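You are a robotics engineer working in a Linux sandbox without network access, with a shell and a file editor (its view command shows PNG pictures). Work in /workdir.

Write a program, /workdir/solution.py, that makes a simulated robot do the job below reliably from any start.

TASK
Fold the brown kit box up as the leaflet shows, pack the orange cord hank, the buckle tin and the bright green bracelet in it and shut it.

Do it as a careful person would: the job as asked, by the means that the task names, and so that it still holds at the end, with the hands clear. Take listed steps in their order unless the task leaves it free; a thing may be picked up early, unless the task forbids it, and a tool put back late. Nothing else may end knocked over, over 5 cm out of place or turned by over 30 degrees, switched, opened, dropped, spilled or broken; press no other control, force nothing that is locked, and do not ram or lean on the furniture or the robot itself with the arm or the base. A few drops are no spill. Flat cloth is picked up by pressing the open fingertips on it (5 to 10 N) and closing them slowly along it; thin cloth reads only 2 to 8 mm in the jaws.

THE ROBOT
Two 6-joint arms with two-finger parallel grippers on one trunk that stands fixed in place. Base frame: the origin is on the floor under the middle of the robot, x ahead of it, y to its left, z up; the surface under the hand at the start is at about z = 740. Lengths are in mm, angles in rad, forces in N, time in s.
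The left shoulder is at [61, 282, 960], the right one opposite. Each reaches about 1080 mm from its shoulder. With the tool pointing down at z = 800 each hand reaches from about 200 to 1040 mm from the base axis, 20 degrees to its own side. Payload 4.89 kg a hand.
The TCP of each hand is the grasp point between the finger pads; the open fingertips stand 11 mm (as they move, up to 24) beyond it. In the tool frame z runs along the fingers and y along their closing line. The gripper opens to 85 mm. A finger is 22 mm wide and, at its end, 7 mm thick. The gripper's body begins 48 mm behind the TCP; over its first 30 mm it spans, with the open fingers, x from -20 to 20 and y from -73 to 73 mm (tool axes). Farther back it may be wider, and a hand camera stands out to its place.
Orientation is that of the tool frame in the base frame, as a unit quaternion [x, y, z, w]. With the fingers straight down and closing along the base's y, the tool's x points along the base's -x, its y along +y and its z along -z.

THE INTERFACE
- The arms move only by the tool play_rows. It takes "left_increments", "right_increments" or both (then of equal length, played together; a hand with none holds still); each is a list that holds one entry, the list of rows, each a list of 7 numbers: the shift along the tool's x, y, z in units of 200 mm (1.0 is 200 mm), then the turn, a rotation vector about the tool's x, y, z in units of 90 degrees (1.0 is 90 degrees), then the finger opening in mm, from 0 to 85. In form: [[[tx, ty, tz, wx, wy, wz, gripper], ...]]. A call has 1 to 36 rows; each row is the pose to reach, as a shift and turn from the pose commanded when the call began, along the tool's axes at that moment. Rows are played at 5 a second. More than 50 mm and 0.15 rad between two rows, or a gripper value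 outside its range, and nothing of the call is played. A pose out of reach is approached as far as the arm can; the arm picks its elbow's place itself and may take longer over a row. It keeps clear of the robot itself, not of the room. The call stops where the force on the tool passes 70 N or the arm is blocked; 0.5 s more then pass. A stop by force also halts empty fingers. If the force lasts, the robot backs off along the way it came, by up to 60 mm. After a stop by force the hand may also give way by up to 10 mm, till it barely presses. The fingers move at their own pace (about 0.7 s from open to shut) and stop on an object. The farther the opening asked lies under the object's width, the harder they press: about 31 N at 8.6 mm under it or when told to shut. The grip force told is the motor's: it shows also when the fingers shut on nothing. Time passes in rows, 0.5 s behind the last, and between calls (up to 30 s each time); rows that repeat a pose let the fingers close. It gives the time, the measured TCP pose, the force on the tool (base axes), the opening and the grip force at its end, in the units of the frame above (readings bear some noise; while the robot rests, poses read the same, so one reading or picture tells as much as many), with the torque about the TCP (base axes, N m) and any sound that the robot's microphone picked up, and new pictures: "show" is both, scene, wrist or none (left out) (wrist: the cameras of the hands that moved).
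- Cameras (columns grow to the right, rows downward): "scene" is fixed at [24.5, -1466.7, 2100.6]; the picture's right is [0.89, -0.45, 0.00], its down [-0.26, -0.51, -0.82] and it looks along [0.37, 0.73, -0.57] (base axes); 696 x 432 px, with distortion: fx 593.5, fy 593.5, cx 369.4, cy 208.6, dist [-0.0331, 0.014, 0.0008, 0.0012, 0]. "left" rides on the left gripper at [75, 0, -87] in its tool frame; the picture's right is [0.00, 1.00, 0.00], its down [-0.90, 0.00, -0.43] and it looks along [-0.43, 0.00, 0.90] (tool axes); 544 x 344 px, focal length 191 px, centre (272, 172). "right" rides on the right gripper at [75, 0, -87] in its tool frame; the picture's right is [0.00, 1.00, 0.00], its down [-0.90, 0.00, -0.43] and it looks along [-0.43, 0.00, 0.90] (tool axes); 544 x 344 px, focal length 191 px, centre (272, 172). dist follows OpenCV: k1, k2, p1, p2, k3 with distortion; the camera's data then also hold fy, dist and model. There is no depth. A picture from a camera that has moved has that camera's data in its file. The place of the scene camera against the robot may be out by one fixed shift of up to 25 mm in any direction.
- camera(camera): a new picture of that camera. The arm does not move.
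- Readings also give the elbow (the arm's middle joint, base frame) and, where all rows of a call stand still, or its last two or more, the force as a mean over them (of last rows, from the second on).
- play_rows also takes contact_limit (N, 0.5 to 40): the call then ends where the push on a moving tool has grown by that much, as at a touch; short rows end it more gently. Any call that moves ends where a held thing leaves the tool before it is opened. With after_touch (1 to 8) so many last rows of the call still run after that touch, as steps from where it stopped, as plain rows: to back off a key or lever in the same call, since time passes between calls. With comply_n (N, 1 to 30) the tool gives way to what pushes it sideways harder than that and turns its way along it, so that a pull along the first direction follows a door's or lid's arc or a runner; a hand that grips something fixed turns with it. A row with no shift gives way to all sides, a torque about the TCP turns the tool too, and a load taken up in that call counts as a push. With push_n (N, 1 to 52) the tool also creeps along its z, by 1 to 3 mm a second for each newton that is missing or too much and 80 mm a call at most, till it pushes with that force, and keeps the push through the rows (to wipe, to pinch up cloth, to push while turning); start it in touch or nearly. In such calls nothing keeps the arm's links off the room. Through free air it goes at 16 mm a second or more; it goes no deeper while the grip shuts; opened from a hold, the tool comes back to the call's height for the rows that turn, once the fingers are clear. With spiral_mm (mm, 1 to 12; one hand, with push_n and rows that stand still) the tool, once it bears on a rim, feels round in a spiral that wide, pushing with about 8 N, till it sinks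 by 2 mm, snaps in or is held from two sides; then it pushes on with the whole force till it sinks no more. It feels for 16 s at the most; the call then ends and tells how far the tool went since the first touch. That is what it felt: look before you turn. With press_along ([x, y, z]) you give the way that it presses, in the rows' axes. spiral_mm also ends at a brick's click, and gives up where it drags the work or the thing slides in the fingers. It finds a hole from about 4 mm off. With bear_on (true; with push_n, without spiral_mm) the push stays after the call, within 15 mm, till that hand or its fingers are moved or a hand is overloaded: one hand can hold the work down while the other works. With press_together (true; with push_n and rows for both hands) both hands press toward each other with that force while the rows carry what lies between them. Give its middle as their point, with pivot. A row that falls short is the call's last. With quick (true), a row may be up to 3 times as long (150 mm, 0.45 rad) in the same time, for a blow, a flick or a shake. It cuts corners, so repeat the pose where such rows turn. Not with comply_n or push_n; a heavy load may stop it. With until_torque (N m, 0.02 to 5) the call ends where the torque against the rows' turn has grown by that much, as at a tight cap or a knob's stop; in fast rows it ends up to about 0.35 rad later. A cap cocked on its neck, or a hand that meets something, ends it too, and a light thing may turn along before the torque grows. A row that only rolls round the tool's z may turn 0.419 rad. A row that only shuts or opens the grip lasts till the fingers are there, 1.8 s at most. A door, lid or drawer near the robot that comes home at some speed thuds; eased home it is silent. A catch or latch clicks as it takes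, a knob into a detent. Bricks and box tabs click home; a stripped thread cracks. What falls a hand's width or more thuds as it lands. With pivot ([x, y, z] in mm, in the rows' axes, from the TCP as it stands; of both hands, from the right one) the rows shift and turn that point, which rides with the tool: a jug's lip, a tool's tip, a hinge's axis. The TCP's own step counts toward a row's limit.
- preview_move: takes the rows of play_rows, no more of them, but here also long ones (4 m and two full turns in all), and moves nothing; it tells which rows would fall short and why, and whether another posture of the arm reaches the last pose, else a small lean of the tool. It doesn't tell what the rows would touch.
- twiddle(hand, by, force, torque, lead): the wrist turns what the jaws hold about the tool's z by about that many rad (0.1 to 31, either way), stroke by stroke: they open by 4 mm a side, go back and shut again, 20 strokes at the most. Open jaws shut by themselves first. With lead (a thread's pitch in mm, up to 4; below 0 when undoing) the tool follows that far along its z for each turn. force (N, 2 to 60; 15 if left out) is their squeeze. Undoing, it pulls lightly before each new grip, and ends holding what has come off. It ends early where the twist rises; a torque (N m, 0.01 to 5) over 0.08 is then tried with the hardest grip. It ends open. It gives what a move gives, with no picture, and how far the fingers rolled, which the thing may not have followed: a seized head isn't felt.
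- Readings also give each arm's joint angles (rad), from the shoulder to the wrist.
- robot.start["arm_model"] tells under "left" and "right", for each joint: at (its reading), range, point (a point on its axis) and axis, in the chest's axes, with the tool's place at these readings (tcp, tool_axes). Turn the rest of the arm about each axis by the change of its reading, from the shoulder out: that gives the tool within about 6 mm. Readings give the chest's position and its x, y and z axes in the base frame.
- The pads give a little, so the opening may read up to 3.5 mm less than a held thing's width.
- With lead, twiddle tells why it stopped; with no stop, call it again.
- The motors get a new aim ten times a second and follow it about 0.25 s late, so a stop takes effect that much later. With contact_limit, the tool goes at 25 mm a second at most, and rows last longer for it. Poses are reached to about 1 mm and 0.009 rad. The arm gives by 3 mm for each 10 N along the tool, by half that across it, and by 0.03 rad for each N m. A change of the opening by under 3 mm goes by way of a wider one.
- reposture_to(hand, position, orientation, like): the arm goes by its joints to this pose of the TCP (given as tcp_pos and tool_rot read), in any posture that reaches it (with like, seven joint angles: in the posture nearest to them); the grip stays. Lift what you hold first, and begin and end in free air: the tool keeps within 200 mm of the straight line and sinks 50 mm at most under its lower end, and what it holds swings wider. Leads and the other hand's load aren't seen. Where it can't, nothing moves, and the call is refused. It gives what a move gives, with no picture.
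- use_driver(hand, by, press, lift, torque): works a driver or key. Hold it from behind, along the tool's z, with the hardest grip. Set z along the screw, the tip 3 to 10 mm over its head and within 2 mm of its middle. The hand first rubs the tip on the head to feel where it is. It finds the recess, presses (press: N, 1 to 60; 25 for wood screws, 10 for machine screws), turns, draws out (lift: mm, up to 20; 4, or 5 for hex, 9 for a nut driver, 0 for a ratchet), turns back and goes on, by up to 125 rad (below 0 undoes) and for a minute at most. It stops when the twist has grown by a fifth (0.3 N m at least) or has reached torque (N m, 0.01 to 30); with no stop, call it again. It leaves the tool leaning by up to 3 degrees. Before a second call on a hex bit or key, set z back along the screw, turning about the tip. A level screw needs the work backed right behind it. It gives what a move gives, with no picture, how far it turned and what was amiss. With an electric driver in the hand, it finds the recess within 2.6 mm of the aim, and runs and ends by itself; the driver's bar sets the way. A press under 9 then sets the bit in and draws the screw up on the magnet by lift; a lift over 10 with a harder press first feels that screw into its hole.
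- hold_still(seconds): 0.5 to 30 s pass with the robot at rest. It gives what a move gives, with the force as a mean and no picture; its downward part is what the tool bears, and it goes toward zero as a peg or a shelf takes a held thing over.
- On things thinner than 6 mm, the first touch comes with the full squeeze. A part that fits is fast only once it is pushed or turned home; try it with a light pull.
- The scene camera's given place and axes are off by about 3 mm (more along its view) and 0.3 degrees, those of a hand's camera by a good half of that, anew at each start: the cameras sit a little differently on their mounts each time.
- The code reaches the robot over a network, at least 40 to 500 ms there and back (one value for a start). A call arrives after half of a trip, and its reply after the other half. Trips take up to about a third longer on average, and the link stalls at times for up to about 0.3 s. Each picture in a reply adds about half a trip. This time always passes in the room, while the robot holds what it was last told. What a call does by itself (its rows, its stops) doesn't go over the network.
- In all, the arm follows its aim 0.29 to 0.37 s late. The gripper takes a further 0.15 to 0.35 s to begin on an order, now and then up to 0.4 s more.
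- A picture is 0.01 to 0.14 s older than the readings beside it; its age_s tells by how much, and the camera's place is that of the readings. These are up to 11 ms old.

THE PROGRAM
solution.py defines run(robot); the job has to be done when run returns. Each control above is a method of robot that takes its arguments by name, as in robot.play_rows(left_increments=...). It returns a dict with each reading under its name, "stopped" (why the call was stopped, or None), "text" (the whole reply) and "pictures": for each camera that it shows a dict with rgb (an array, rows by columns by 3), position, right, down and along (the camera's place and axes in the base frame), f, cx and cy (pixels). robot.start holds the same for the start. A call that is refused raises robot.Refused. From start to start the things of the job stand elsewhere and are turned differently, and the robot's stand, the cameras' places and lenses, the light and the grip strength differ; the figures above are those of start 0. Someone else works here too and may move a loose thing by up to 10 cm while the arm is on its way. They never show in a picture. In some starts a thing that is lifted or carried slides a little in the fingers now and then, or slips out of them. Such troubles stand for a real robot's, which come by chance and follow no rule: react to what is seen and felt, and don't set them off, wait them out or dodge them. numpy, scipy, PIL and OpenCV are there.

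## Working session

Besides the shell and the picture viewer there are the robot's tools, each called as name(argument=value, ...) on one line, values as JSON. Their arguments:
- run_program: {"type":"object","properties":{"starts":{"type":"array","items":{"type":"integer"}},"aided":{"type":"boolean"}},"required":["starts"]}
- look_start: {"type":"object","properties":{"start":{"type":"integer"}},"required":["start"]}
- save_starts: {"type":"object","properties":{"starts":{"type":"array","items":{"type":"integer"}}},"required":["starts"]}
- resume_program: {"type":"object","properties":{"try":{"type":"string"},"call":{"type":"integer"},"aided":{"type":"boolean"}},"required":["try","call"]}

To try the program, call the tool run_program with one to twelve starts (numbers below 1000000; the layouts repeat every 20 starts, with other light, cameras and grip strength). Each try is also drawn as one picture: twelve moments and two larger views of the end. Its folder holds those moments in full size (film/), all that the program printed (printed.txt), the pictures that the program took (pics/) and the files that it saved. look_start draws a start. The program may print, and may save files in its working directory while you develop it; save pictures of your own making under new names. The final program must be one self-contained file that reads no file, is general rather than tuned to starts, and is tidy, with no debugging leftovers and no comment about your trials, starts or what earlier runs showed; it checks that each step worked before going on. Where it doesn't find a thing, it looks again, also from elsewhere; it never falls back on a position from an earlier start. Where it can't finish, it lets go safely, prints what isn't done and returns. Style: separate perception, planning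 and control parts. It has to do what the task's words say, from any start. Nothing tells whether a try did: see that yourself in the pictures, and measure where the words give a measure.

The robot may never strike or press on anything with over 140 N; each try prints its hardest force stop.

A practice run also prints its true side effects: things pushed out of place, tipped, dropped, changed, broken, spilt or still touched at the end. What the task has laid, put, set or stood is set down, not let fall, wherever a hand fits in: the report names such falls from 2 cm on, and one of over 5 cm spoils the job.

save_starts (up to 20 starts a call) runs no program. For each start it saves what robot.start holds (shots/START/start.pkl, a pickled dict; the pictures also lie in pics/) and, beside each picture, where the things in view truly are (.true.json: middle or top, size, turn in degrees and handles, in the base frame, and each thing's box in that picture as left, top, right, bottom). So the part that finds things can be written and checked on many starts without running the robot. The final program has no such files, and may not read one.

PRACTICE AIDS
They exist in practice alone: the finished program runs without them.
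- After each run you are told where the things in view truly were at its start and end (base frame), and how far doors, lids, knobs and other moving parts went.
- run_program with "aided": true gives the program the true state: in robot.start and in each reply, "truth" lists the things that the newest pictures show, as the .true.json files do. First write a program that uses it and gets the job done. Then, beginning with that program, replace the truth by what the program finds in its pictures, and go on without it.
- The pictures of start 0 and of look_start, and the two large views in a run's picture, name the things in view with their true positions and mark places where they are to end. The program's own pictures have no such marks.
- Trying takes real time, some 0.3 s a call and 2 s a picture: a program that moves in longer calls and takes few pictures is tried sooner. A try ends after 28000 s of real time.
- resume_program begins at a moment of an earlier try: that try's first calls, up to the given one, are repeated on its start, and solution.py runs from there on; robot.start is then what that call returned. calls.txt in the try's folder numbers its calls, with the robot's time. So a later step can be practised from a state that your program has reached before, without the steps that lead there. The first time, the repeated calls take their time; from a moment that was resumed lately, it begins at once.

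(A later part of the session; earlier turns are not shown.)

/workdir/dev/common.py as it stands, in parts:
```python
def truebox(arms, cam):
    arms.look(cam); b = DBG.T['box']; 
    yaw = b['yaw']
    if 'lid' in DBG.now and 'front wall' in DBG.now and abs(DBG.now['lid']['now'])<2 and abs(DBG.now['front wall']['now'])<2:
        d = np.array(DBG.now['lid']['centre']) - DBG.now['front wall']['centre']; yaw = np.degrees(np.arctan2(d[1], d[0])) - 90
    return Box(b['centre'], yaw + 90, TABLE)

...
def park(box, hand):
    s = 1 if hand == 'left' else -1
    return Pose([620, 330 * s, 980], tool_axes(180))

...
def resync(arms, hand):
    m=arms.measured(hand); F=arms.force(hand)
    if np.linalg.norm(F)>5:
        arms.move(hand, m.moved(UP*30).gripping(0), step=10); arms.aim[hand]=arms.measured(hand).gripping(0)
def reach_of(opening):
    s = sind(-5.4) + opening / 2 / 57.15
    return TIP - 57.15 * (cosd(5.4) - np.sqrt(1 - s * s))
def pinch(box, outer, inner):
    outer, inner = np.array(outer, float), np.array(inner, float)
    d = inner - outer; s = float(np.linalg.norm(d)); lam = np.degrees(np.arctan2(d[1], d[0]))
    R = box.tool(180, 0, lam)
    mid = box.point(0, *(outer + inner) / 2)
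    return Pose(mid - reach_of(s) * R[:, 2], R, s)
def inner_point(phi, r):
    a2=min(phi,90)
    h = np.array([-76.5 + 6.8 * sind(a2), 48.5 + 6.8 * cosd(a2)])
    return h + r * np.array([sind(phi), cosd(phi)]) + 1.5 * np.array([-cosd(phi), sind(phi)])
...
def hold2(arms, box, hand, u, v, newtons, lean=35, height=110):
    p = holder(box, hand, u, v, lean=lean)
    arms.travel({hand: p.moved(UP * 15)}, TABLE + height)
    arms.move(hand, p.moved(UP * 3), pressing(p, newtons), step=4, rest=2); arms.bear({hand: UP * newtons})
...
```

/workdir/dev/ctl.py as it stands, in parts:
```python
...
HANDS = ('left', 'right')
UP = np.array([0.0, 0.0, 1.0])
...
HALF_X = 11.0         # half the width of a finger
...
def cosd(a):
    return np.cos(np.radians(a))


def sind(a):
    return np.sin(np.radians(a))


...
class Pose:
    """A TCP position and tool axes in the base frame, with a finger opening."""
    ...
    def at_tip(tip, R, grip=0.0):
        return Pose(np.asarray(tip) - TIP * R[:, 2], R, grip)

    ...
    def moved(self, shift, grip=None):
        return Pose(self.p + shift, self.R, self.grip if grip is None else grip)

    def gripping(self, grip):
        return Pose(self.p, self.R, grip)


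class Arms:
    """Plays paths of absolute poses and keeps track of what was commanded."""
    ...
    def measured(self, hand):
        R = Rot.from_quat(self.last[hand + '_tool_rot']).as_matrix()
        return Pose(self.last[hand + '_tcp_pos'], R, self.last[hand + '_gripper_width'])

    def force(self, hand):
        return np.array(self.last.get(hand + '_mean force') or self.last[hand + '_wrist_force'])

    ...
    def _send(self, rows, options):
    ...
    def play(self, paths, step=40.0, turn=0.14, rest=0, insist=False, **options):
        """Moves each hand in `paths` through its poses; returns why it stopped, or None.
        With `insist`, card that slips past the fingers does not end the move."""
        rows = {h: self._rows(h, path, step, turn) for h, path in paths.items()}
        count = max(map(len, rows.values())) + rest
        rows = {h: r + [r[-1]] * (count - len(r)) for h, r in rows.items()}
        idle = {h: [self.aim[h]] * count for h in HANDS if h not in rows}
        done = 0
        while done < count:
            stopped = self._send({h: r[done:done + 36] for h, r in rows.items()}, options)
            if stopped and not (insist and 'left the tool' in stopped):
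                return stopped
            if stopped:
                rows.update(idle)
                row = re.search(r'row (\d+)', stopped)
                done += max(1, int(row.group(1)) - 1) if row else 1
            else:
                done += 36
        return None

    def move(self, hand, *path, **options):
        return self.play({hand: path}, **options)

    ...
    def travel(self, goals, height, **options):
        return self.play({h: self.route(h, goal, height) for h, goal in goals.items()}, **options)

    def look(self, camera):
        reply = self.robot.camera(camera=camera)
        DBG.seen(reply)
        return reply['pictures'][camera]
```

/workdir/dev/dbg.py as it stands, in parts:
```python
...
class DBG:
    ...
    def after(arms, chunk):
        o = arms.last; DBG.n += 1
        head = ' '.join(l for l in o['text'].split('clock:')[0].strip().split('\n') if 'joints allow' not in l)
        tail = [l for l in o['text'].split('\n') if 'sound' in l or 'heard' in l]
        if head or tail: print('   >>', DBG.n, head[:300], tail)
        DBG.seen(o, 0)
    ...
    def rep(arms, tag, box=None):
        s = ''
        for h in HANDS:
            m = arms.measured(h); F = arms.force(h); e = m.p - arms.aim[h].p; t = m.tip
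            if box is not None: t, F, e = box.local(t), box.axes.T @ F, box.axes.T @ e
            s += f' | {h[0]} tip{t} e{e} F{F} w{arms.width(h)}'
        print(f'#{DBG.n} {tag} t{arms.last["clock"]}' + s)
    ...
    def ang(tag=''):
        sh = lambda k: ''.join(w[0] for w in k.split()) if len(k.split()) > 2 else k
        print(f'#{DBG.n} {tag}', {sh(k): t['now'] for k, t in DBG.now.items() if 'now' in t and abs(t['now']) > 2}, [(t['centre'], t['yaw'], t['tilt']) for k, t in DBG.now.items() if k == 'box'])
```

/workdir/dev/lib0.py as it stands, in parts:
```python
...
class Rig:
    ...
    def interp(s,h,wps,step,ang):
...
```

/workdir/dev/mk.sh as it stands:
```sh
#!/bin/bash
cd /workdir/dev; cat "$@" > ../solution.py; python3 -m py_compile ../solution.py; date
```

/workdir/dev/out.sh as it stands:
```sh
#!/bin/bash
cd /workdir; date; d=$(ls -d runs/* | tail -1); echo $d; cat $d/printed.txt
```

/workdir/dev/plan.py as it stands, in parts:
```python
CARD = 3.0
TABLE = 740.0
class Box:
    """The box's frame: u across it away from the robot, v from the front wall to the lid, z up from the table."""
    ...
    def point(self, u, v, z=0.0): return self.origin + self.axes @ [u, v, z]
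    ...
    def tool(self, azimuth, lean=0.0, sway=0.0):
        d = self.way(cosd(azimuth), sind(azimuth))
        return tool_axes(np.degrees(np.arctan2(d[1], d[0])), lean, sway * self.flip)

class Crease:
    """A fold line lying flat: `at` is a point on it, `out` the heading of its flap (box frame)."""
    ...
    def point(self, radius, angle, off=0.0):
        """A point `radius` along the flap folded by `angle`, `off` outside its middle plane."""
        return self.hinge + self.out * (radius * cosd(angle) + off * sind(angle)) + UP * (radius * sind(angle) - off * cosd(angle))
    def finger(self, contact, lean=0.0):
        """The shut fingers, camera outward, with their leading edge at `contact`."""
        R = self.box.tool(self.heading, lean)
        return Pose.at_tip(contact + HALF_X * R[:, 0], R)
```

View /workdir/tmp/a.png

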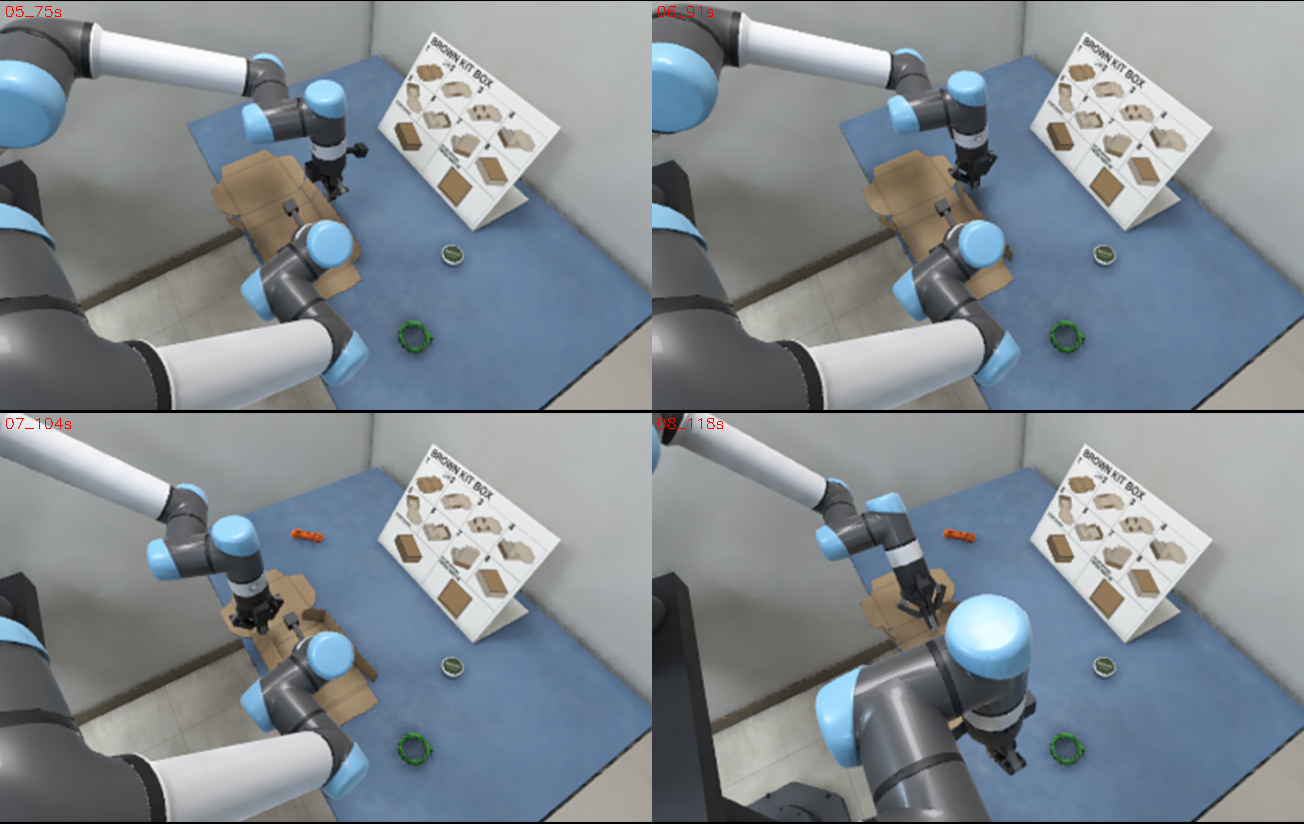

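```bash
cd /workdir; python3 - <<'EOF'
s=open('dev/dbg.py').read()
s=s.replace("if head or tail: print('   >>', DBG.n, head[:300], tail)","if head or tail or o['stopped']: print('   >>', DBG.n, head[:200], tail, (o['stopped'] or '')[:110])")
s=s.replace("tail = [l for l in o['text'].split('\\n') if 'sound' in l or 'heard' in l]","tail = [l for l in o['text'].split('\\n') if 'sound' in l or 'heard' in l or 'click' in l]")
open('dev/dbg.py','w').write(s)
s=open('dev/ctl.py').read()
s=s.replace('''            if stopped and not (insist and 'left the tool' in stopped):
                return stopped
''','''            if stopped and not (insist and 'left the tool' in stopped):
                if idle:
                    self._send({h: r[:1] * 2 for h, r in idle.items()}, {})
                return stopped
''').replace("idle = {h: [self.aim[h]] * count for h in HANDS if h not in rows}","idle = {h: [self.aim[h]] * count for h in HANDS if h not in rows}")
open('dev/ctl.py','w').write(s)
EOF
cat >> dev/common.py <<'EOF'
def overfold3(arms, hand, c, start, to, radius, dwell=0.0):
    path = [c.finger(c.point(c.length + 8, 0, -3))] if start < 45 else []
    if start < 45:
        drop = c.length * sind(72) - 0.62 * radius
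        for a in np.linspace(start, 72, 5):
            p = c.point(c.length, a, CARD / 2) - UP * drop; p[2] = max(p[2], c.box.origin[2] + 4)
            path.append(c.finger(p))
    else:
        arms.travel({hand: c.finger(c.point(radius + 6, 40, CARD / 2))}, TABLE + 70)
    path.append(c.finger(c.point(0.65 * radius, 90, CARD / 2)))
    path += [c.finger(c.point(np.interp(a, [90, 130], [0.65 * radius, radius]), a, CARD / 2)) for a in np.linspace(105, to, 7)]
    arms.move(hand, *path, step=8, rest=1)
    for _ in range(3):
        e = path[-1].p - arms.measured(hand).p
        if abs(e[2]) < 0.7: break
        arms.move(hand, arms.aim[hand].moved(1.2 * e), rest=1)
    if dwell: arms.robot.hold_still(seconds=dwell); DBG.n += 1
    DBG.rep(arms, 'over', c.box); arms.look(hand); DBG.ang()
    arms.move(hand, *[c.finger(c.point(radius, a, CARD / 2)) for a in np.linspace(to, 110, 4)], c.finger(c.point(radius, 70, CARD)), c.finger(c.point(radius, 70, CARD) + UP * 60), step=15, show='wrist'); DBG.ang('free')

def ear2(arms, hand, box, su, sv, gap=12, wide=62):
    R = box.tool(90 * sv)
    def inner(u, v, z, opening=wide):
        """pose with the inner finger's pad face at |u|"""
        return Pose(box.point(su * (u + opening / 2), sv * v, z + reach_of(opening)), R, opening)
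    def at(a, r, z):
        off = CARD / 2 + HALF_X * abs(sind(a)) + 5.5 * abs(cosd(a))
        return inner(87 - r * sind(a) + off * cosd(a) + 5.5, 73.3 + r * cosd(a) + off * sind(a), z)
    arms.travel({hand: at(-55, 40, 14)}, TABLE + 75)
    sweep = [at(a, np.interp(a, [30, 130], [40, 34]), np.interp(a, [45, 110], [14, 30])) for a in np.linspace(-45, 120, 12)]
    sweep.append(inner(52, 48, 30))
    st = arms.move(hand, *sweep, step=10, contact_limit=12, insist=True, show='wrist'); DBG.rep(arms, 'ear', box); DBG.ang()
    arms.move(hand, *[inner(np.interp(o, [gap, 35, wide], [88 - gap, 56, 52]), 48, 26, o) for o in (50, 35, 22, gap)], step=4, rest=5, insist=True, show='wrist'); DBG.rep(arms, 'squeezed', box); DBG.ang()
    arms.move(hand, inner(60, 48, 26, 40), inner(60, 48, 26, 40), inner(56, 56, 40, 40), inner(56, 64, 75, 40), step=8, insist=True, show='wrist'); DBG.ang('free')

def pinch2(box, upper, s, lam):
    upper = np.array(upper, float)
    return pinch(box, upper - s * np.array([cosd(lam), sind(lam)]), upper)
def front_roll(arms, box):
    F,L=box.front,box.back
    def see(tag):
        DBG.rep(arms,tag,box); arms.look(L); DBG.ang()
    c = Crease(box, (0, -76.5), 270, 98.5)
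    edge = c.point(c.length, 0, CARD / 2 + 0.7)
    arms.travel({F: c.finger(edge + c.out * 9 + UP * 12)}, TABLE + 110)
    arms.move(F, c.finger(edge + c.out * 7), c.finger(edge + c.out * 4), step=4)
    bite=3.6
    arms.move(F, c.finger(edge - c.out * bite), step=3, rest=3); DBG.rep(arms,'bite',box)
    path=[c.finger(c.point(c.length - bite, a, CARD / 2) - UP * 0.7) for a in np.linspace(0, 50, 9)[1:]]
    path+=[c.finger(box.point(0,v,z)) for v,z in ((-115,78),(-82,80))]
    arms.move(F,*path,step=12,rest=2); see('lifted')
    arms.move(F,c.finger(box.point(0,-185,80)),step=25); see('free')
    arms.travel({F:pinch2(box,(-185,46),30,45)},TABLE+60)
    arms.move(F,pinch2(box,(-135,54),30,45),pinch2(box,(-102,70),45,45),pinch2(box,(-82,78),52,45),step=10,insist=True); see('up')
    arms.move(F,pinch2(box,inner_point(30,26),52,45),pinch2(box,inner_point(60,28),52,45),step=8,insist=True); see('60')
    for phi,r,z,v in ((90,32,24,-80),(120,33,20,-79),(150,33,18,-79),(180,33,15,-78)):
        st=arms.move(F,pinch(box,[v,z],inner_point(phi,r)),step=4,turn=0.06,rest=2,insist=True); see('phi %d'%phi)
        if st or np.linalg.norm(arms.force(F))>30: break
    else:
        arms.move(F,arms.aim[F].gripping(0),rest=3,insist=True); see('squeeze'); print(arms.last['text'][:200])
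        arms.move(F,arms.aim[F].gripping(25),rest=3,insist=True); see('open')
    arms.move(F,arms.aim[F].moved(UP*80),insist=True); see('off')
EOF
cat > dev/e10.py <<'EOF'
def run(robot):
    arms = Arms(robot); box = Box([680.5,-1], 90.2, TABLE); F,L=box.front,box.back
    resync(arms,F); hold2(arms, box, F, 0, -28, 40, height=40)
    c=Crease(box, (86.5, 40), 0, 47)
    overfold3(arms, L, c, 80, 158, 36)
    overfold3(arms, L, c, 80, 158, 36, 15)
    c=Crease(box, (-86.5, 40), 180, 47)
    overfold3(arms, L, c, 80, 165, 36, 1)
    for su in (1, -1): ear2(arms, L, box, su, 1)
    arms.travel({F: park(box, F)}, TABLE + 110)
    hold2(arms, box, L, 0, 50, 30)
    for su in (1, -1): ear2(arms, F, box, su, -1)
    arms.look(L); DBG.ang()
    front_roll(arms, box)
EOF
dev/mk.sh ctl.py dbg.py plan.py common.py e10.py
```

```text
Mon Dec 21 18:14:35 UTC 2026
```

resume_program(try="012_start4", call=29, aided=true)

```text
start 4: the program ran to its end; ended at 275 s after 77 calls; force stops 1, the hardest at 70 N; side effects: kit box is still touched; picture: runs/013_start4/film.png
truly, at the start (base frame, mm): brown kit box middle [810.0, -25.0, 741.0], turned 7.0 degrees; orange cord hank middle [893.0, 331.0, 750.0], turned -47.0 degrees; brown kit box inside top [809.0, -24.0, 743.0], turned 7.0 degrees; buckle tin middle [967.0, -237.0, 749.0], turned -52.0 degrees; bright green bracelet middle [784.0, -339.0, 749.0], turned -34.0 degrees; brown kit box left lid wing middle [686.0, 159.0, 741.0], turned to 0.0 degrees (shut 90.0, open 0.0); brown kit box left back ear middle [688.0, 60.0, 741.0], turned to 0.0 degrees (shut 90.0, open 0.0); brown kit box left side middle [700.0, -39.0, 741.0], turned to 0.0 degrees (shut 90.0, open 0.0); brown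 kit box lid middle [785.0, 168.0, 741.0], turned to 0.0 degrees (shut 90.0, open 0.0); brown kit box lid flap middle [774.0, 258.0, 741.0], turned to 0.0 degrees (shut 90.0, open 0.0); brown kit box back wall middle [797.0, 74.0, 741.0], turned to -0.0 degrees (shut 90.0, open 0.0); brown kit box left front ear middle [713.0, -141.0, 741.0], turned to -0.0 degrees (shut 90.0, open 0.0)
truly, at the end (base frame, mm): brown kit box middle [682.0, 0.0, 741.0], turned 1.0 degrees; orange cord hank middle [893.0, 331.0, 750.0], turned -47.0 degrees; brown kit box inside top [682.0, 1.0, 743.0], turned 1.0 degrees; buckle tin middle [967.0, -237.0, 749.0], turned -52.0 degrees; bright green bracelet middle [784.0, -339.0, 749.0], turned -34.0 degrees; brown kit box back wall middle [680.0, 100.0, 741.0], turned to 0.2 degrees (shut 90.0, open 0.0); brown kit box right back ear middle [744.0, 73.0, 768.0], turned to 92.9 degrees (shut 90.0, open 0.0); brown kit box left back ear middle [594.0, 97.0, 765.0], turned to -4.3 degrees (shut 90.0, open 0.0); brown kit box left side middle [598.0, -2.0, 765.0], turned to 95.7 degrees (shut 90.0, open 0.0); brown kit box right side middle [772.0, 2.0, 765.0], turned to 81.6 degrees (shut 90.0, open 0.0); brown kit box right front ear middle [745.0, -71.0, 769.0], turned to 92.1 degrees (shut 90.0, open 0.0); brown kit box front wall middle [685.0, -101.0, 742.0], turned to 0.7 degrees (shut 90.0, open 0.0); brown kit box wall top middle [685.0, -128.0, 742.0], turned to -0.8 degrees (shut 90.0, open 0.0); brown kit box left front ear middle [598.0, -105.0, 765.0], turned to -4.2 degrees (shut 90.0, open 0.0); brown kit box inner wall middle [686.0, -154.0, 742.0], turned to -0.4 degrees (shut 90.0, open 0.0); brown kit box lid middle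 [678.0, 195.0, 742.0], turned to -0.2 degrees (shut 90.0, open 0.0)
truly, parts that move: brown kit box left lid wing turns from 90 (shut) to 0 (open) degrees: 0 at the start, 0 to 0.4 on the way, 0.3 at the end; brown kit box left back ear turns from 90 (shut) to 0 (open) degrees: 0 at the start, -78.9 to 21.6 on the way, -4.3 at the end; brown kit box left side turns from 90 (shut) to 0 (open) degrees: 0 at the start, -0.3 to 161.7 on the way, 95.7 at the end; brown kit box lid turns from 90 (shut) to 0 (open) degrees: 0 at the start, -0.2 to 0.2 on the way, -0.2 at the end; brown kit box lid flap turns from 90 (shut) to 0 (open) degrees: 0 at the start, 0 to 0.4 on the way, 0.4 at the end; brown kit box back wall turns from 90 (shut) to 0 (open) degrees: -0 at the start, -2.2 to 2.4 on the way, 0.2 at the end; brown kit box left front ear turns from 90 (shut) to 0 (open) degrees: -0 at the start, -78.9 to 19.3 on the way, -4.2 at the end; brown kit box front wall turns from 90 (shut) to 0 (open) degrees: -0 at the start, -9 to 1.1 on the way, 0.7 at the end
: 95.7, 'right side': 81.6} [([682.0, 0.0, 741.0], 1.0, 0)]
#62 60 t260.0 | l tip[ 0.8 43.   8.4] e[ 2.9  2.2 13.6] F[-2.2  4.2 33.3] w0.0 | r tip[ -1.  -64.5  45.4] e[-1.  -1.4 -0.7] F[-0.4  0.3  0.5] w52.0
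#63  {'rbe': 92.9, 'rfe': 92.2, 'lfe': -4.2, 'lbe': -4.3, 'left side': 95.7, 'right side': 81.6} [([682.0, 0.0, 741.0], 1.0, 0)]
#64 phi 90 t262.3 | l tip[ 0.9 43.   8.4] e[ 3.   2.2 13.6] F[-1.7  5.2 33.2] w0.0 | r tip[ -0.7 -59.   33.6] e[-0.6 -1.8 -0.8] F[ 0.1 -0.2 -0.1] w49.9
#65  {'rbe': 92.9, 'rfe': 92.2, 'lfe': -4.2, 'lbe': -4.3, 'left side': 95.7, 'right side': 81.6} [([682.0, 0.0, 741.0], 1.0, 0)]
#66 phi 120 t264.6 | l tip[ 0.9 42.9  8.4] e[ 3.   2.1 13.6] F[-1.7  5.4 33.6] w0.0 | r tip[ -0.5 -60.6  23.6] e[-0.4 -1.4 -1.4] F[ 0.1 -0.2 -0.3] w41.3
#67  {'rbe': 92.9, 'rfe': 92.2, 'lfe': -4.2, 'lbe': -4.3, 'left side': 95.7, 'right side': 81.6} [([682.0, 0.0, 741.0], 1.0, 0)]
#68 phi 150 t267.0 | l tip[ 0.9 42.8  8.4] e[ 3.   2.  13.6] F[-1.7  4.8 33.4] w0.0 | r tip[ -1.3 -66.9  18.6] e[-1.2 -1.3 -0.4] F[ 0.1 -0.3 -0.2] w27.2
#69  {'rbe': 92.9, 'rfe': 92.2, 'lfe': -4.2, 'lbe': -4.3, 'left side': 95.7, 'right side': 81.6} [([682.0, 0.0, 741.0], 1.0, 0)]
#70 phi 180 t268.9 | l tip[ 0.8 42.8  8.4] e[ 3.   2.  13.6] F[-1.9  5.1 33.7] w0.0 | r tip[ -1.5 -74.5  14.7] e[-1.4 -1.4 -0.8] F[0.2 0.1 0.2] w10.0
#71  {'rbe': 92.9, 'rfe': 92.1, 'lfe': -4.2, 'lbe': -4.3, 'left side': 95.7, 'right side': 81.6} [([682.0, 0.0, 741.0], 1.0, 0)]
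#72 squeeze t271.0 | l tip[ 0.9 42.7  8.4] e[ 3.   1.9 13.6] F[-1.6  4.9 33.3] w0.0 | r tip[ -1.1 -75.   14.2] e[-1.  -1.9 -1.3] F[ 0.1 -0.1  0.2] w0.1
#73  {'rbe': 92.9, 'rfe': 92.1, 'lfe': -4.2, 'lbe': -4.3, 'left side': 95.7, 'right side': 81.6} [([682.0, 0.0, 741.0], 1.0, 0)]
clock: 271.0
left_tcp_pos: [681.0, 55.5, 768.0]
left_tool_rot: [-0.673, 0.675, -0.218, -0.21]
left_wrist_force: [-1.1, 4.8, 32.8]
left_mean force: [-1.63, 4.88, 33.31]
left_torque: [-0.03, 0.03, 0.0]

#74 open t273.3 | l tip[ 0.9 42.7  8.4] e[ 3.   1.9 13.6] F[-1.5  4.4 33.3] w0.0 | r tip[ -1.7 -75.   14.7] e[-1.6 -1.9 -0.8] F[ 0.1 -0.2 -0.2] w24.9
#75  {'rbe': 92.9, 'rfe': 92.1, 'lfe': -4.2, 'lbe': -4.3, 'left side': 95.7, 'right side': 81.6} [([682.0, 0.0, 741.0], 1.0, 0)]
#76 off t274.8 | l tip[ 1.  42.7  8.4] e[ 3.1  1.9 13.6] F[-1.5  4.4 32.2] w0.0 | r tip[ -0.8 -75.1  94.2] e[-0.7 -2.  -1.3] F[-0.8  0.8 -0.8] w24.9
#77  {'rbe': 92.9, 'lbe': -4.3, 'left side': 95.7, 'right side': 81.6, 'rfe': 92.1, 'lfe': -4.2} [([682.0, 0.0, 741.0], 1.0, 0)]
```

```bash
cd /workdir; dev/out.sh | cut -c1-300 | head -52
```

```text
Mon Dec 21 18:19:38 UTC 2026
runs/013_start4
#10 over t103.7 | l tip[63.5 40.1 14.5] e[0.5 1.4 6.1] F[-0.5  3.  12.2] w0.0 | r tip[  1.2 -19.4   8.5] e[ 3.4 -1.2 18.9] F[-1.9 -1.  39.4] w0.1
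#11  {'rbe': -74.3, 'right side': 159.3, 'rfe': -74.3, 'left side': 84.4, 'lfe': -31.5, 'lbe': -31.6} [([679.0, 0.0, 741.0], 0.0, 0)]
#12 free {'right side': 91.4, 'left side': 84.4, 'rbe': -37.8, 'rfe': -37.8, 'lfe': -31.5, 'lbe': -31.6} [([679.0, 0.0, 741.0], 0.0, 0)]
#16 over t113.2 | l tip[64.1 40.  16.9] e[0.  0.2 3.8] F[2.2 1.5 6.3] w0.0 | r tip[  1.3 -19.3   8.6] e[ 3.5 -1.2 18.9] F[-1.7 -0.8 40.3] w0.1
#17  {'rbe': -64.8, 'right side': 156.2, 'rfe': -64.9, 'left side': 84.4, 'lfe': -31.5, 'lbe': -31.5} [([679.0, 0.0, 741.0], 0.0, 0)]
#18 free {'right side': 92.0, 'left side': 84.4, 'rbe': -37.8, 'rfe': -37.8, 'lfe': -31.5, 'lbe': -31.5} [([679.0, 0.0, 741.0], 0.0, 0)]
#24 over t145.5 | l tip[-63.4  40.1  13.6] e[-5.6  1.1  9. ] F[-23.6   8.4  26.2] w0.0 | r tip[  2.1 -19.6   8.5] e[ 4.2 -1.4 18.9] F[ 4.  -0.8 36.9] w0.1
#25  {'lbe': -78.9, 'left side': 161.6, 'lfe': -78.9, 'right side': 92.0, 'rfe': -37.7, 'rbe': -37.8} [([680.0, -1.0, 741.0], 0.0, 0)]
#26 free {'right side': 92.0, 'left side': 95.4, 'lbe': -43.7, 'rfe': -37.7, 'lfe': -43.6, 'rbe': -37.8} [([680.0, -1.0, 741.0], 0.0, 0)]
#28 ear t160.9 | l tip[82.3 47.5 24.5] e[-0.6 -0.4  0.3] F[-0.1  0.7 -0.5] w62.2 | r tip[  2.3 -19.8   8.6] e[ 4.5 -1.6 19. ] F[ 2.3 -2.3 39. ] w0.1
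#28  {'rbe': 136.4, 'right side': 87.1, 'left side': 95.4, 'rfe': -37.7, 'lfe': -43.6, 'lbe': -43.7} [([680.0, -1.0, 741.0], 0.0, 0)]
#29 squeezed t165.3 | l tip[80.9 47.7 25.9] e[-1.1 -0.3 -0.4] F[0.5 0.4 0.2] w11.8 | r tip[  2.3 -19.7   8.6] e[ 4.5 -1.5 19. ] F[ 1.6 -1.6 39.6] w0.1
#29  {'rbe': 167.2, 'right side': 92.3, 'left side': 95.4, 'rfe': -37.7, 'lfe': -43.6, 'lbe': -43.7} [([680.0, -1.0, 741.0], 0.0, 0)]
#30 free {'rbe': 93.2, 'left side': 95.4, 'right side': 82.6, 'rfe': -37.7, 'lfe': -43.6, 'lbe': -43.7} [([680.0, -1.0, 741.0], 0.0, 0)]
   >> 32  [] stopped in row 12 (left hand): the force on the tool changed by as much as was asked; the commanded pose now l
#33 ear t176.4 | l tip[-110.7  113.1    6.3] e[-1.6  0.1  0.1] F[-6.2  2.   1.9] w61.3 | r tip[  3.5 -20.6   8.6] e[ 5.5 -2.3 19. ] F[ 7.  -5.9 40.3] w0.1
#33  {'lbe': 21.6, 'left side': 96.8, 'right side': 84.1, 'rbe': 93.2, 'rfe': -37.7, 'lfe': -43.6} [([682.0, -2.0, 742.0], -1.0, 0)]
#34 squeezed t183.1 | l tip[-82.5  47.6  26.5] e[-0.4 -0.2  0.2] F[-0.9  0.6  0.9] w11.2 | r tip[  3.2 -24.4   8. ] e[ 5.2 -5.9 18.6] F[  4.  -15.3  41. ] w0.1
#34  {'lbe': -4.4, 'left side': 126.4, 'right side': 85.9, 'lfe': -43.4, 'rbe': 93.1, 'rfe': -37.7} [([682.0, -6.0, 741.0], 1.0, 0)]
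#35 free {'lbe': -4.4, 'left side': 95.6, 'right side': 85.9, 'rbe': 93.1, 'lfe': -43.4, 'rfe': -37.7} [([682.0, -6.0, 741.0], 1.0, 0)]
#42 ear t214.0 | l tip[-0.7 40.4  8.7] e[ 1.6  0.  13.7] F[-1.2 -0.8 31.1] w0.0 | r tip[ 82.4 -47.2  23. ] e[-0.6  0.8 -1.2] F[-0.7 -0.3 -0.2] w62.0
#42  {'rfe': 140.6, 'right side': 88.2, 'rbe': 93.0, 'lbe': -4.4, 'left side': 95.5} [([678.0, -3.0, 741.0], 1.0, 0)]
#43 squeezed t217.3 | l tip[-0.7 40.4  8.7] e[ 1.6  0.  13.7] F[-0.9 -0.6 30.8] w0.0 | r tip[ 80.8 -47.1  25.5] e[-1.3  0.8 -0.8] F[-0.1  0.6 -0.4] w10.3
#43  {'rfe': 169.2, 'right side': 90.0, 'rbe': 93.0, 'lbe': -4.4, 'left side': 95.5} [([678.0, -3.0, 741.0], 0.0, 0)]
#44 free {'rbe': 93.0, 'rfe': 92.4, 'right side': 81.6, 'lbe': -4.4, 'left side': 95.5} [([678.0, -3.0, 741.0], 0.0, 0)]
   >> 46  [] stopped in row 15 (right hand): the force on the tool changed by as much as was asked; the commanded pose now 
#47 ear t230.1 | l tip[ 0.3 41.4  9.3] e[ 2.3  0.8 14.4] F[-0.7  3.3 34.9] w0.0 | r tip[ -94.4 -101.2   13.5] e[-0.  -0.3 -0.3] F[-3.8 -1.4  4.5] w65.1
#47  {'lfe': 19.1, 'back wall': 2.4, 'rbe': 93.0, 'lbe': -4.3, 'left side': 116.8, 'right side': 81.6, 'front wall': -8.7, 'wall top': 2.8, 'inner wall': 3.8, 'rfe': 92.3} [([683.0, -1.0, 744.0], 3.0, 2)]
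   >> 48  [] stopped in row 11 (left hand): the force on the tool passed its limit at 70 N (the readings are from after the
#49 squeezed t234.3 | l tip[ 0.1 44.5  8.5] e[ 2.3  3.7 13.7] F[-3.7  9.9 33.3] w0.0 | r tip[-84.  -70.9  18.3] e[-1.  -1.   0.6] F[-2.   1.2  2.7] w51.7
#49  {'lfe': -2.8, 'rbe': 92.9, 'left side': 136.0, 'lbe': -4.8, 'right side': 81.6, 'rfe': 92.2} [([682.0, 1.0, 741.0], 1.0, 0)]
#50 free {'rbe': 92.9, 'lfe': -4.2, 'lbe': -4.4, 'left side': 95.7, 'right side': 81.6, 'rfe': 92.2} [([682.0, 1.0, 741.0], 1.0, 0)]
#51  {'rbe': 92.9, 'lfe': -4.2, 'lbe': -4.4, 'left side': 95.7, 'right side': 81.6, 'rfe': 92.2} [([682.0, 1.0, 741.0], 1.0, 0)]
#54 bite t244.2 | l tip[ 0.5 43.5  8.6] e[ 2.6  2.7 13.8] F[-2.4  6.9 33.2] w0.0 | r tip[  -1.9 -185.2   -0.1] e[-1.8 -2.6  0.6] F[-0.6 -4.5  4. ] w0.2
#55 lifted t248.2 | l tip[ 0.6 43.4  8.6] e[ 2.7  2.6 13.8] F[-2.5  6.1 33.6] w0.0 | r tip[ -0.5 -94.9  78.6] e[-0.4 -1.8 -1.4] F[0.4 0.  0.2] w0.2
#56  {'rbe': 92.9, 'lbe': -4.4, 'left side': 95.7, 'rfe': 92.2, 'right side': 81.6, 'lfe': -4.2} [([682.0, 0.0, 741.0], 1.0, 0)]
#57 free t250.4 | l tip[ 0.6 43.3  8.6] e[ 2.7  2.5 13.8] F[-2.6  7.3 34.2] w0.0 | r tip[  -1.8 -197.1   79.7] e[-1.7 -1.  -0.3] F[-0.  -0.3  0.4] w0.2
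#58  {'rbe': 92.9, 'lbe': -4.4, 'left side': 95.7, 'right side': 81.6, 'rfe': 92.2, 'lfe': -4.2} [([682.0, 0.0, 741.0], 1.0, 0)]
#60 up t257.7 | l tip[ 0.7 43.1  8.6] e[ 2.8  2.3 13.8] F[-1.8  5.8 33.7] w0.0 | r tip[ -1.1 -99.   56.1] e[-1.1 -1.  -0.8] F[ 0.3  0.2 -0.2] w52.0
#61  {'rbe': 92.9, 'rfe': 92.2, 'lfe': -4.2, 'lbe': -4.3, 'left side': 95.7, 'right side': 81.6} [([682.0, 0.0, 741.0], 1.0, 0)]
#62 60 t260.0 | l tip[ 0.8 43.   8.4] e[ 2.9  2.2 13.6] F[-2.2  4.2 33.3] w0.0 | r tip[ -1.  -64.5  45.4] e[-1.  -1.4 -0.7] F[-0.4  0.3  0.5] w52.0
#63  {'rbe': 92.9, 'rfe': 92.2, 'lfe': -4.2, 'lbe': -4.3, 'left side': 95.7, 'right side': 81.6} [([682.0, 0.0, 741.0], 1.0, 0)]
#64 phi 90 t262.3 | l tip[ 0.9 43.   8.4] e[ 3.   2.2 13.6] F[-1.7  5.2 33.2] w0.0 | r tip[ -0.7 -59.   33.6] e[-0.6 -1.8 -0.8] F[ 0.1 -0.2 -0.1] w49.9
#65  {'rbe': 92.9, 'rfe': 92.2, 'lfe': -4.2, 'lbe': -4.3, 'left side': 95.7, 'right side': 81.6} [([682.0, 0.0, 741.0], 1.0, 0)]
#66 phi 120 t264.6 | l tip[ 0.9 42.9  8.4] e[ 3.   2.1 13.6] F[-1.7  5.4 33.6] w0.0 | r tip[ -0.5 -60.6  23.6] e[-0.4 -1.4 -1.4] F[ 0.1 -0.2 -0.3] w41.3
#67  {'rbe': 92.9, 'rfe': 92.2, 'lfe': -4.2, 'lbe': -4.3, 'left side': 95.7, 'right side': 81.6} [([682.0, 0.0, 741.0], 1.0, 0)]
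#68 phi 150 t267.0 | l tip[ 0.9 42.8  8.4] e[ 3.   2.  13.6] F[-1.7  4.8 33.4] w0.0 | r tip[ -1.3 -66.9  18.6] e[-1.2 -1.3 -0.4] F[ 0.1 -0.3 -0.2] w27.2
#69  {'rbe': 92.9, 'rfe': 92.2, 'lfe': -4.2, 'lbe': -4.3, 'left side': 95.7, 'right side': 81.6} [([682.0, 0.0, 741.0], 1.0, 0)]
#70 phi 180 t268.9 | l tip[ 0.8 42.8  8.4] e[ 3.   2.  13.6] F[-1.9  5.1 33.7] w0.0 | r tip[ -1.5 -74.5  14.7] e[-1.4 -1.4 -0.8] F[0.2 0.1 0.2] w10.0
#71  {'rbe': 92.9, 'rfe': 92.1, 'lfe': -4.2, 'lbe': -4.3, 'left side': 95.7, 'right side': 81.6} [([682.0, 0.0, 741.0], 1.0, 0)]
```

```bash
cd /workdir; cat >> dev/common.py <<'EOF'
def ear2(arms, hand, box, su, sv, gap=14, wide=62, dwell=3):
    R = box.tool(90 * sv)
    def inner(u, v, z, opening=wide):
        return Pose(box.point(su * (u + opening / 2), sv * v, z + reach_of(opening)), R, opening)
    def at(a, r, z, sway):
        off = CARD / 2 + HALF_X * abs(sind(a)) + 7 * abs(cosd(a))
        return Pose.at_tip(box.point(su * (87 - r * sind(a) + off * cosd(a)), sv * (73.3 + r * cosd(a) + off * sind(a)), z), box.tool(90 * sv, 0, -su * sv * sway))
    arms.travel({hand: at(-55, 40, 11, 22)}, TABLE + 75)
    sweep = [at(a, 40, np.interp(a, [40, 100], [11, 24]), np.interp(a, [40, 85], [22, 0])) for a in np.linspace(-45, 85, 10)]
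    st = arms.move(hand, *sweep, step=10, contact_limit=12, insist=True, show='wrist'); DBG.rep(arms, 'ear', box); DBG.ang()
    if st: 
        arms.move(hand, arms.aim[hand].moved(UP*70)); return
    arms.move(hand, inner(48, 89, 24, 20), inner(48, 89, 24, 40), inner(48, 89, 24), inner(48, 89, 24), inner(48, 89, 24), inner(50, 70, 30), inner(52, 48, 30), step=10, insist=True)
    arms.move(hand, *[inner(np.interp(o, [gap, 35, wide], [87.5 - gap, 56, 52]), 48, 26, o) for o in (50, 35, 22, gap)], step=4, rest=5*dwell, insist=True, show='wrist'); DBG.rep(arms, 'squeezed', box); DBG.ang()
    arms.move(hand, arms.aim[hand].moved(UP*30), arms.aim[hand].moved(UP*70), step=12, insist=True, show='wrist'); DBG.ang('free')

def bite_edge(arms, hand, c, push, below=0.7):
    edge = c.point(c.length, 0, CARD / 2 + below)
    arms.travel({hand: c.finger(edge + c.out * 9 + UP * 12)}, TABLE + 110)
    arms.move(hand, c.finger(edge + c.out * 7), c.finger(edge + c.out * 4), step=4)
    bite = push * 0.4
    for _ in range(3):
        arms.move(hand, c.finger(edge - c.out * bite), step=3, rest=3)
        f = arms.force(hand) @ c.out; DBG.rep(arms, 'bite %.1f' % bite, c.box)
        if abs(f - push) < 2.5: break
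        bite += np.clip((push - f) * 0.4, -3, 3)
    return bite
EOF
python3 - <<'EOF'
s=open('/workdir/dev/common.py').read()
i=s.rindex("def front_roll"); j=s.index("def ear2",i)
fr=s[i:j]
a=fr.index("    edge = c.point"); b=fr.index("    path=[c.finger")
fr2=fr[:a]+"    bite = bite_edge(arms, F, c, 10)\n"+fr[b:]
s=s[:i]+s[j:]+"\n"+fr2
open('/workdir/dev/common.py','w').write(s)
EOF
cat > dev/e10.py <<'EOF'
def run(robot):
    arms = Arms(robot); box = Box([680,-0.5], 90.2, TABLE); F,L=box.front,box.back
    resync(arms,F); hold2(arms, box, F, 0, -28, 40, height=40)
    overfold3(arms, L, Crease(box, (86.5, 40), 0, 47), 80, 152, 36, 6)
    overfold3(arms, L, Crease(box, (-86.5, 40), 180, 47), 80, 152, 36, 6)
    for su in (1, -1): ear2(arms, L, box, su, 1)
    arms.travel({F: park(box, F)}, TABLE + 110)
    hold2(arms, box, L, 0, 50, 30)
    box=truebox(arms,L); box=Box(box.origin,90.3,TABLE); print(box.origin)
    for su in (1, -1): ear2(arms, F, box, su, -1)
    arms.look(L); DBG.ang()
    front_roll(arms, box)
EOF
dev/mk.sh ctl.py dbg.py plan.py common.py e10.py; python3 - <<'EOF'
import sys; sys.path.insert(0,'/workdir')
import solution as s, numpy as np
for hd in (90,-90):
  box=s.Box([679,0],hd,740)
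  for su in (1,-1):
    for sv in (1,-1): print(hd,su,sv,box.axes.T@box.tool(90*sv,0,-su*sv*22)[:,2])
EOF
```

```text
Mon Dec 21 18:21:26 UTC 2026
90 1 1 [-0.4  0.  -0.9]
90 1 -1 [-0.4 -0.  -0.9]
90 -1 1 [ 0.4 -0.  -0.9]
90 -1 -1 [ 0.4  0.  -0.9]
-90 1 1 [-0.4  0.  -0.9]
-90 1 -1 [-0.4 -0.  -0.9]
-90 -1 1 [ 0.4 -0.  -0.9]
-90 -1 -1 [ 0.4  0.  -0.9]
```

resume_program(try="012_start4", call=29, aided=true)

```text
start 4: the program ran to its end; ended at 275 s after 73 calls; force stops 0; side effects: kit box is still touched; picture: runs/014_start4/film.png
truly, at the start (base frame, mm): brown kit box middle [810.0, -25.0, 741.0], turned 7.0 degrees; orange cord hank middle [893.0, 331.0, 750.0], turned -47.0 degrees; brown kit box inside top [809.0, -24.0, 743.0], turned 7.0 degrees; buckle tin middle [967.0, -237.0, 749.0], turned -52.0 degrees; bright green bracelet middle [784.0, -339.0, 749.0], turned -34.0 degrees; brown kit box left lid wing middle [686.0, 159.0, 741.0], turned to 0.0 degrees (shut 90.0, open 0.0); brown kit box left back ear middle [688.0, 60.0, 741.0], turned to 0.0 degrees (shut 90.0, open 0.0); brown kit box left side middle [700.0, -39.0, 741.0], turned to 0.0 degrees (shut 90.0, open 0.0); brown kit box lid middle [785.0, 168.0, 741.0], turned to 0.0 degrees (shut 90.0, open 0.0); brown kit box lid flap middle [774.0, 258.0, 741.0], turned to 0.0 degrees (shut 90.0, open 0.0); brown kit box back wall middle [797.0, 74.0, 741.0], turned to -0.0 degrees (shut 90.0, open 0.0); brown kit box left front ear middle [713.0, -141.0, 741.0], turned to -0.0 degrees (shut 90.0, open 0.0)
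truly, at the end (base frame, mm): brown kit box middle [678.0, -1.0, 741.0], turned 0.0 degrees; orange cord hank middle [893.0, 331.0, 750.0], turned -47.0 degrees; brown kit box inside top [678.0, 1.0, 743.0], turned 0.0 degrees; buckle tin middle [967.0, -237.0, 749.0], turned -52.0 degrees; bright green bracelet middle [784.0, -339.0, 749.0], turned -34.0 degrees; brown kit box back wall middle [678.0, 99.0, 742.0], turned to 0.4 degrees (shut 90.0, open 0.0); brown kit box inner wall middle [679.0, -88.0, 799.0], turned to 33.6 degrees (shut 90.0, open 0.0); brown kit box right back ear middle [737.0, 71.0, 764.0], turned to 92.6 degrees (shut 90.0, open 0.0); brown kit box left back ear middle [618.0, 70.0, 765.0], turned to 94.7 degrees (shut 90.0, open 0.0); brown kit box wall top middle [679.0, -107.0, 781.0], turned to 56.7 degrees (shut 90.0, open 0.0); brown kit box front wall middle [679.0, -93.0, 760.0], turned to 50.1 degrees (shut 90.0, open 0.0); brown kit box right side middle [764.0, -1.0, 765.0], turned to 91.6 degrees (shut 90.0, open 0.0); brown kit box left side middle [592.0, -1.0, 765.0], turned to 90.4 degrees (shut 90.0, open 0.0); brown kit box left front ear middle [621.0, -75.0, 765.0], turned to 89.4 degrees (shut 90.0, open 0.0); brown kit box right front ear middle [735.0, -74.0, 764.0], turned to 89.4 degrees (shut 90.0, open 0.0); brown kit box lid middle [678.0, 194.0, 742.0], turned to -0.5 degrees (shut 90.0, open 0.0)
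truly, parts that move: brown kit box left lid wing turns from 90 (shut) to 0 (open) degrees: 0 at the start, 0 to 0.4 on the way, 0.3 at the end; brown kit box left back ear turns from 90 (shut) to 0 (open) degrees: 0 at the start, -55.8 to 165.8 on the way, 94.7 at the end; brown kit box left side turns from 90 (shut) to 0 (open) degrees: 0 at the start, 0 to 153.3 on the way, 90.4 at the end; brown kit box lid turns from 90 (shut) to 0 (open) degrees: 0 at the start, -0.5 to 0 on the way, -0.5 at the end; brown kit box lid flap turns from 90 (shut) to 0 (open) degrees: 0 at the start, 0 to 0 on the way, 0 at the end; brown kit box back wall turns from 90 (shut) to 0 (open) degrees: -0 at the start, -0 to 0.4 on the way, 0.4 at the end; brown kit box left front ear turns from 90 (shut) to 0 (open) degrees: -0 at the start, -55.9 to 163.3 on the way, 89.4 at the end; brown kit box front wall turns from 90 (shut) to 0 (open) degrees: 0 at the start, 0 to 88.7 on the way, 50.1 at the end
e': 90.4} [([678.0, 0.0, 741.0], 0.0, 0)]
   >> 60  [] stopped in row 5 (right hand): the held thing left the tool; the commanded pose is now the measured one
#61 phi 120 t262.6 | l tip[ 2.1 41.8  8.4] e[ 2.4  0.3 13.3] F[ 0.2 -1.7 31.3] w0.0 | r tip[  0.7 -59.4  27.1] e[ 0.6 -0.4  2.1] F[ 0.2 -0.5  5.3] w41.6
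#62  {'wall top': 97.1, 'inner wall': 17.6, 'front wall': 87.7, 'rbe': 92.6, 'rfe': 92.7, 'lfe': 92.8, 'lbe': 94.8, 'right side': 91.6, 'left side': 91.7} [([678.0, 0.0, 741.0], 0.0, 0)]
   >> 63  [] stopped in row 6 (right hand): the held thing left the tool; the commanded pose is now the measured one
#64 phi 150 t266.5 | l tip[ 2.2 41.6  8.4] e[ 2.4  0.1 13.3] F[-1.  -1.6 31.8] w0.0 | r tip[  0.6 -64.8  21.1] e[0.5 0.6 2.1] F[1.7 1.9 4.2] w27.7
#65  {'wall top': 97.8, 'inner wall': 45.9, 'front wall': 88.3, 'rfe': 89.9, 'rbe': 92.6, 'lfe': 89.9, 'lbe': 94.8, 'right side': 91.6, 'left side': 91.6} [([678.0, -1.0, 741.0], 0.0, 0)]
#66 phi 180 t268.4 | l tip[ 2.1 41.3  8.4] e[ 2.4 -0.1 13.3] F[-1.4 -2.4 31.8] w0.0 | r tip[  0.2 -68.1  18.9] e[0.1 4.5 3.3] F[ 0.4 14.3  5.6] w20.5
#67  {'wall top': 97.3, 'inner wall': 61.2, 'front wall': 88.7, 'rfe': 89.6, 'lfe': 89.6, 'rbe': 92.6, 'lbe': 94.8, 'right side': 91.6, 'left side': 91.6} [([678.0, -1.0, 741.0], 0.0, 0)]
#68 squeeze t270.3 | l tip[ 2.1 41.   8.6] e[ 2.3 -0.4 13.5] F[-1.  -3.3 31.8] w0.0 | r tip[  0.2 -68.5  18.9] e[0.1 4.1 3.3] F[ 1.  14.1  6.1] w20.0
#69  {'wall top': 96.5, 'inner wall': 62.3, 'front wall': 88.7, 'rfe': 89.6, 'lfe': 89.6, 'rbe': 92.6, 'lbe': 94.8, 'right side': 91.6, 'left side': 91.6} [([678.0, -1.0, 741.0], 0.0, 0)]
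clock: 270.3
left_tcp_pos: [679.5, 54.1, 768.1]
left_tool_rot: [-0.671, 0.674, -0.224, -0.211]
left_wrist_force: [-1.6, -3.1, 30.4]
left_mean force: [-1.03, -3.27, 31.8]
left_torque: [-0.21, 0.04, -0.
#70 open t273.5 | l tip[ 2.  40.9  8.6] e[ 2.3 -0.5 13.5] F[-1.1 -3.1 31.9] w0.0 | r tip[  0.1 -68.4  19.3] e[0.  4.1 3.7] F[-0.2  2.2  1.9] w25.6
#71  {'wall top': 96.1, 'inner wall': 56.9, 'front wall': 88.5, 'lfe': 89.6, 'rfe': 89.6, 'rbe': 92.6, 'lbe': 94.8, 'right side': 91.6, 'left side': 91.5} [([678.0, -1.0, 741.0], 0.0, 0)]
#72 off t275.0 | l tip[ 2.  41.   8.6] e[ 2.3 -0.4 13.5] F[ 0.1 -3.9 31.9] w0.0 | r tip[  0.2 -73.5  94.1] e[ 0.2 -0.5 -1.4] F[-0.6 -0.4  0.6] w25.1
#73  {'inner wall': 33.6, 'rbe': 92.6, 'lbe': 94.7, 'wall top': 56.7, 'front wall': 50.1, 'right side': 91.6, 'left side': 90.4, 'lfe': 89.4, 'rfe': 89.4} [([678.0, -1.0, 741.0], 0.0, 0)]
```

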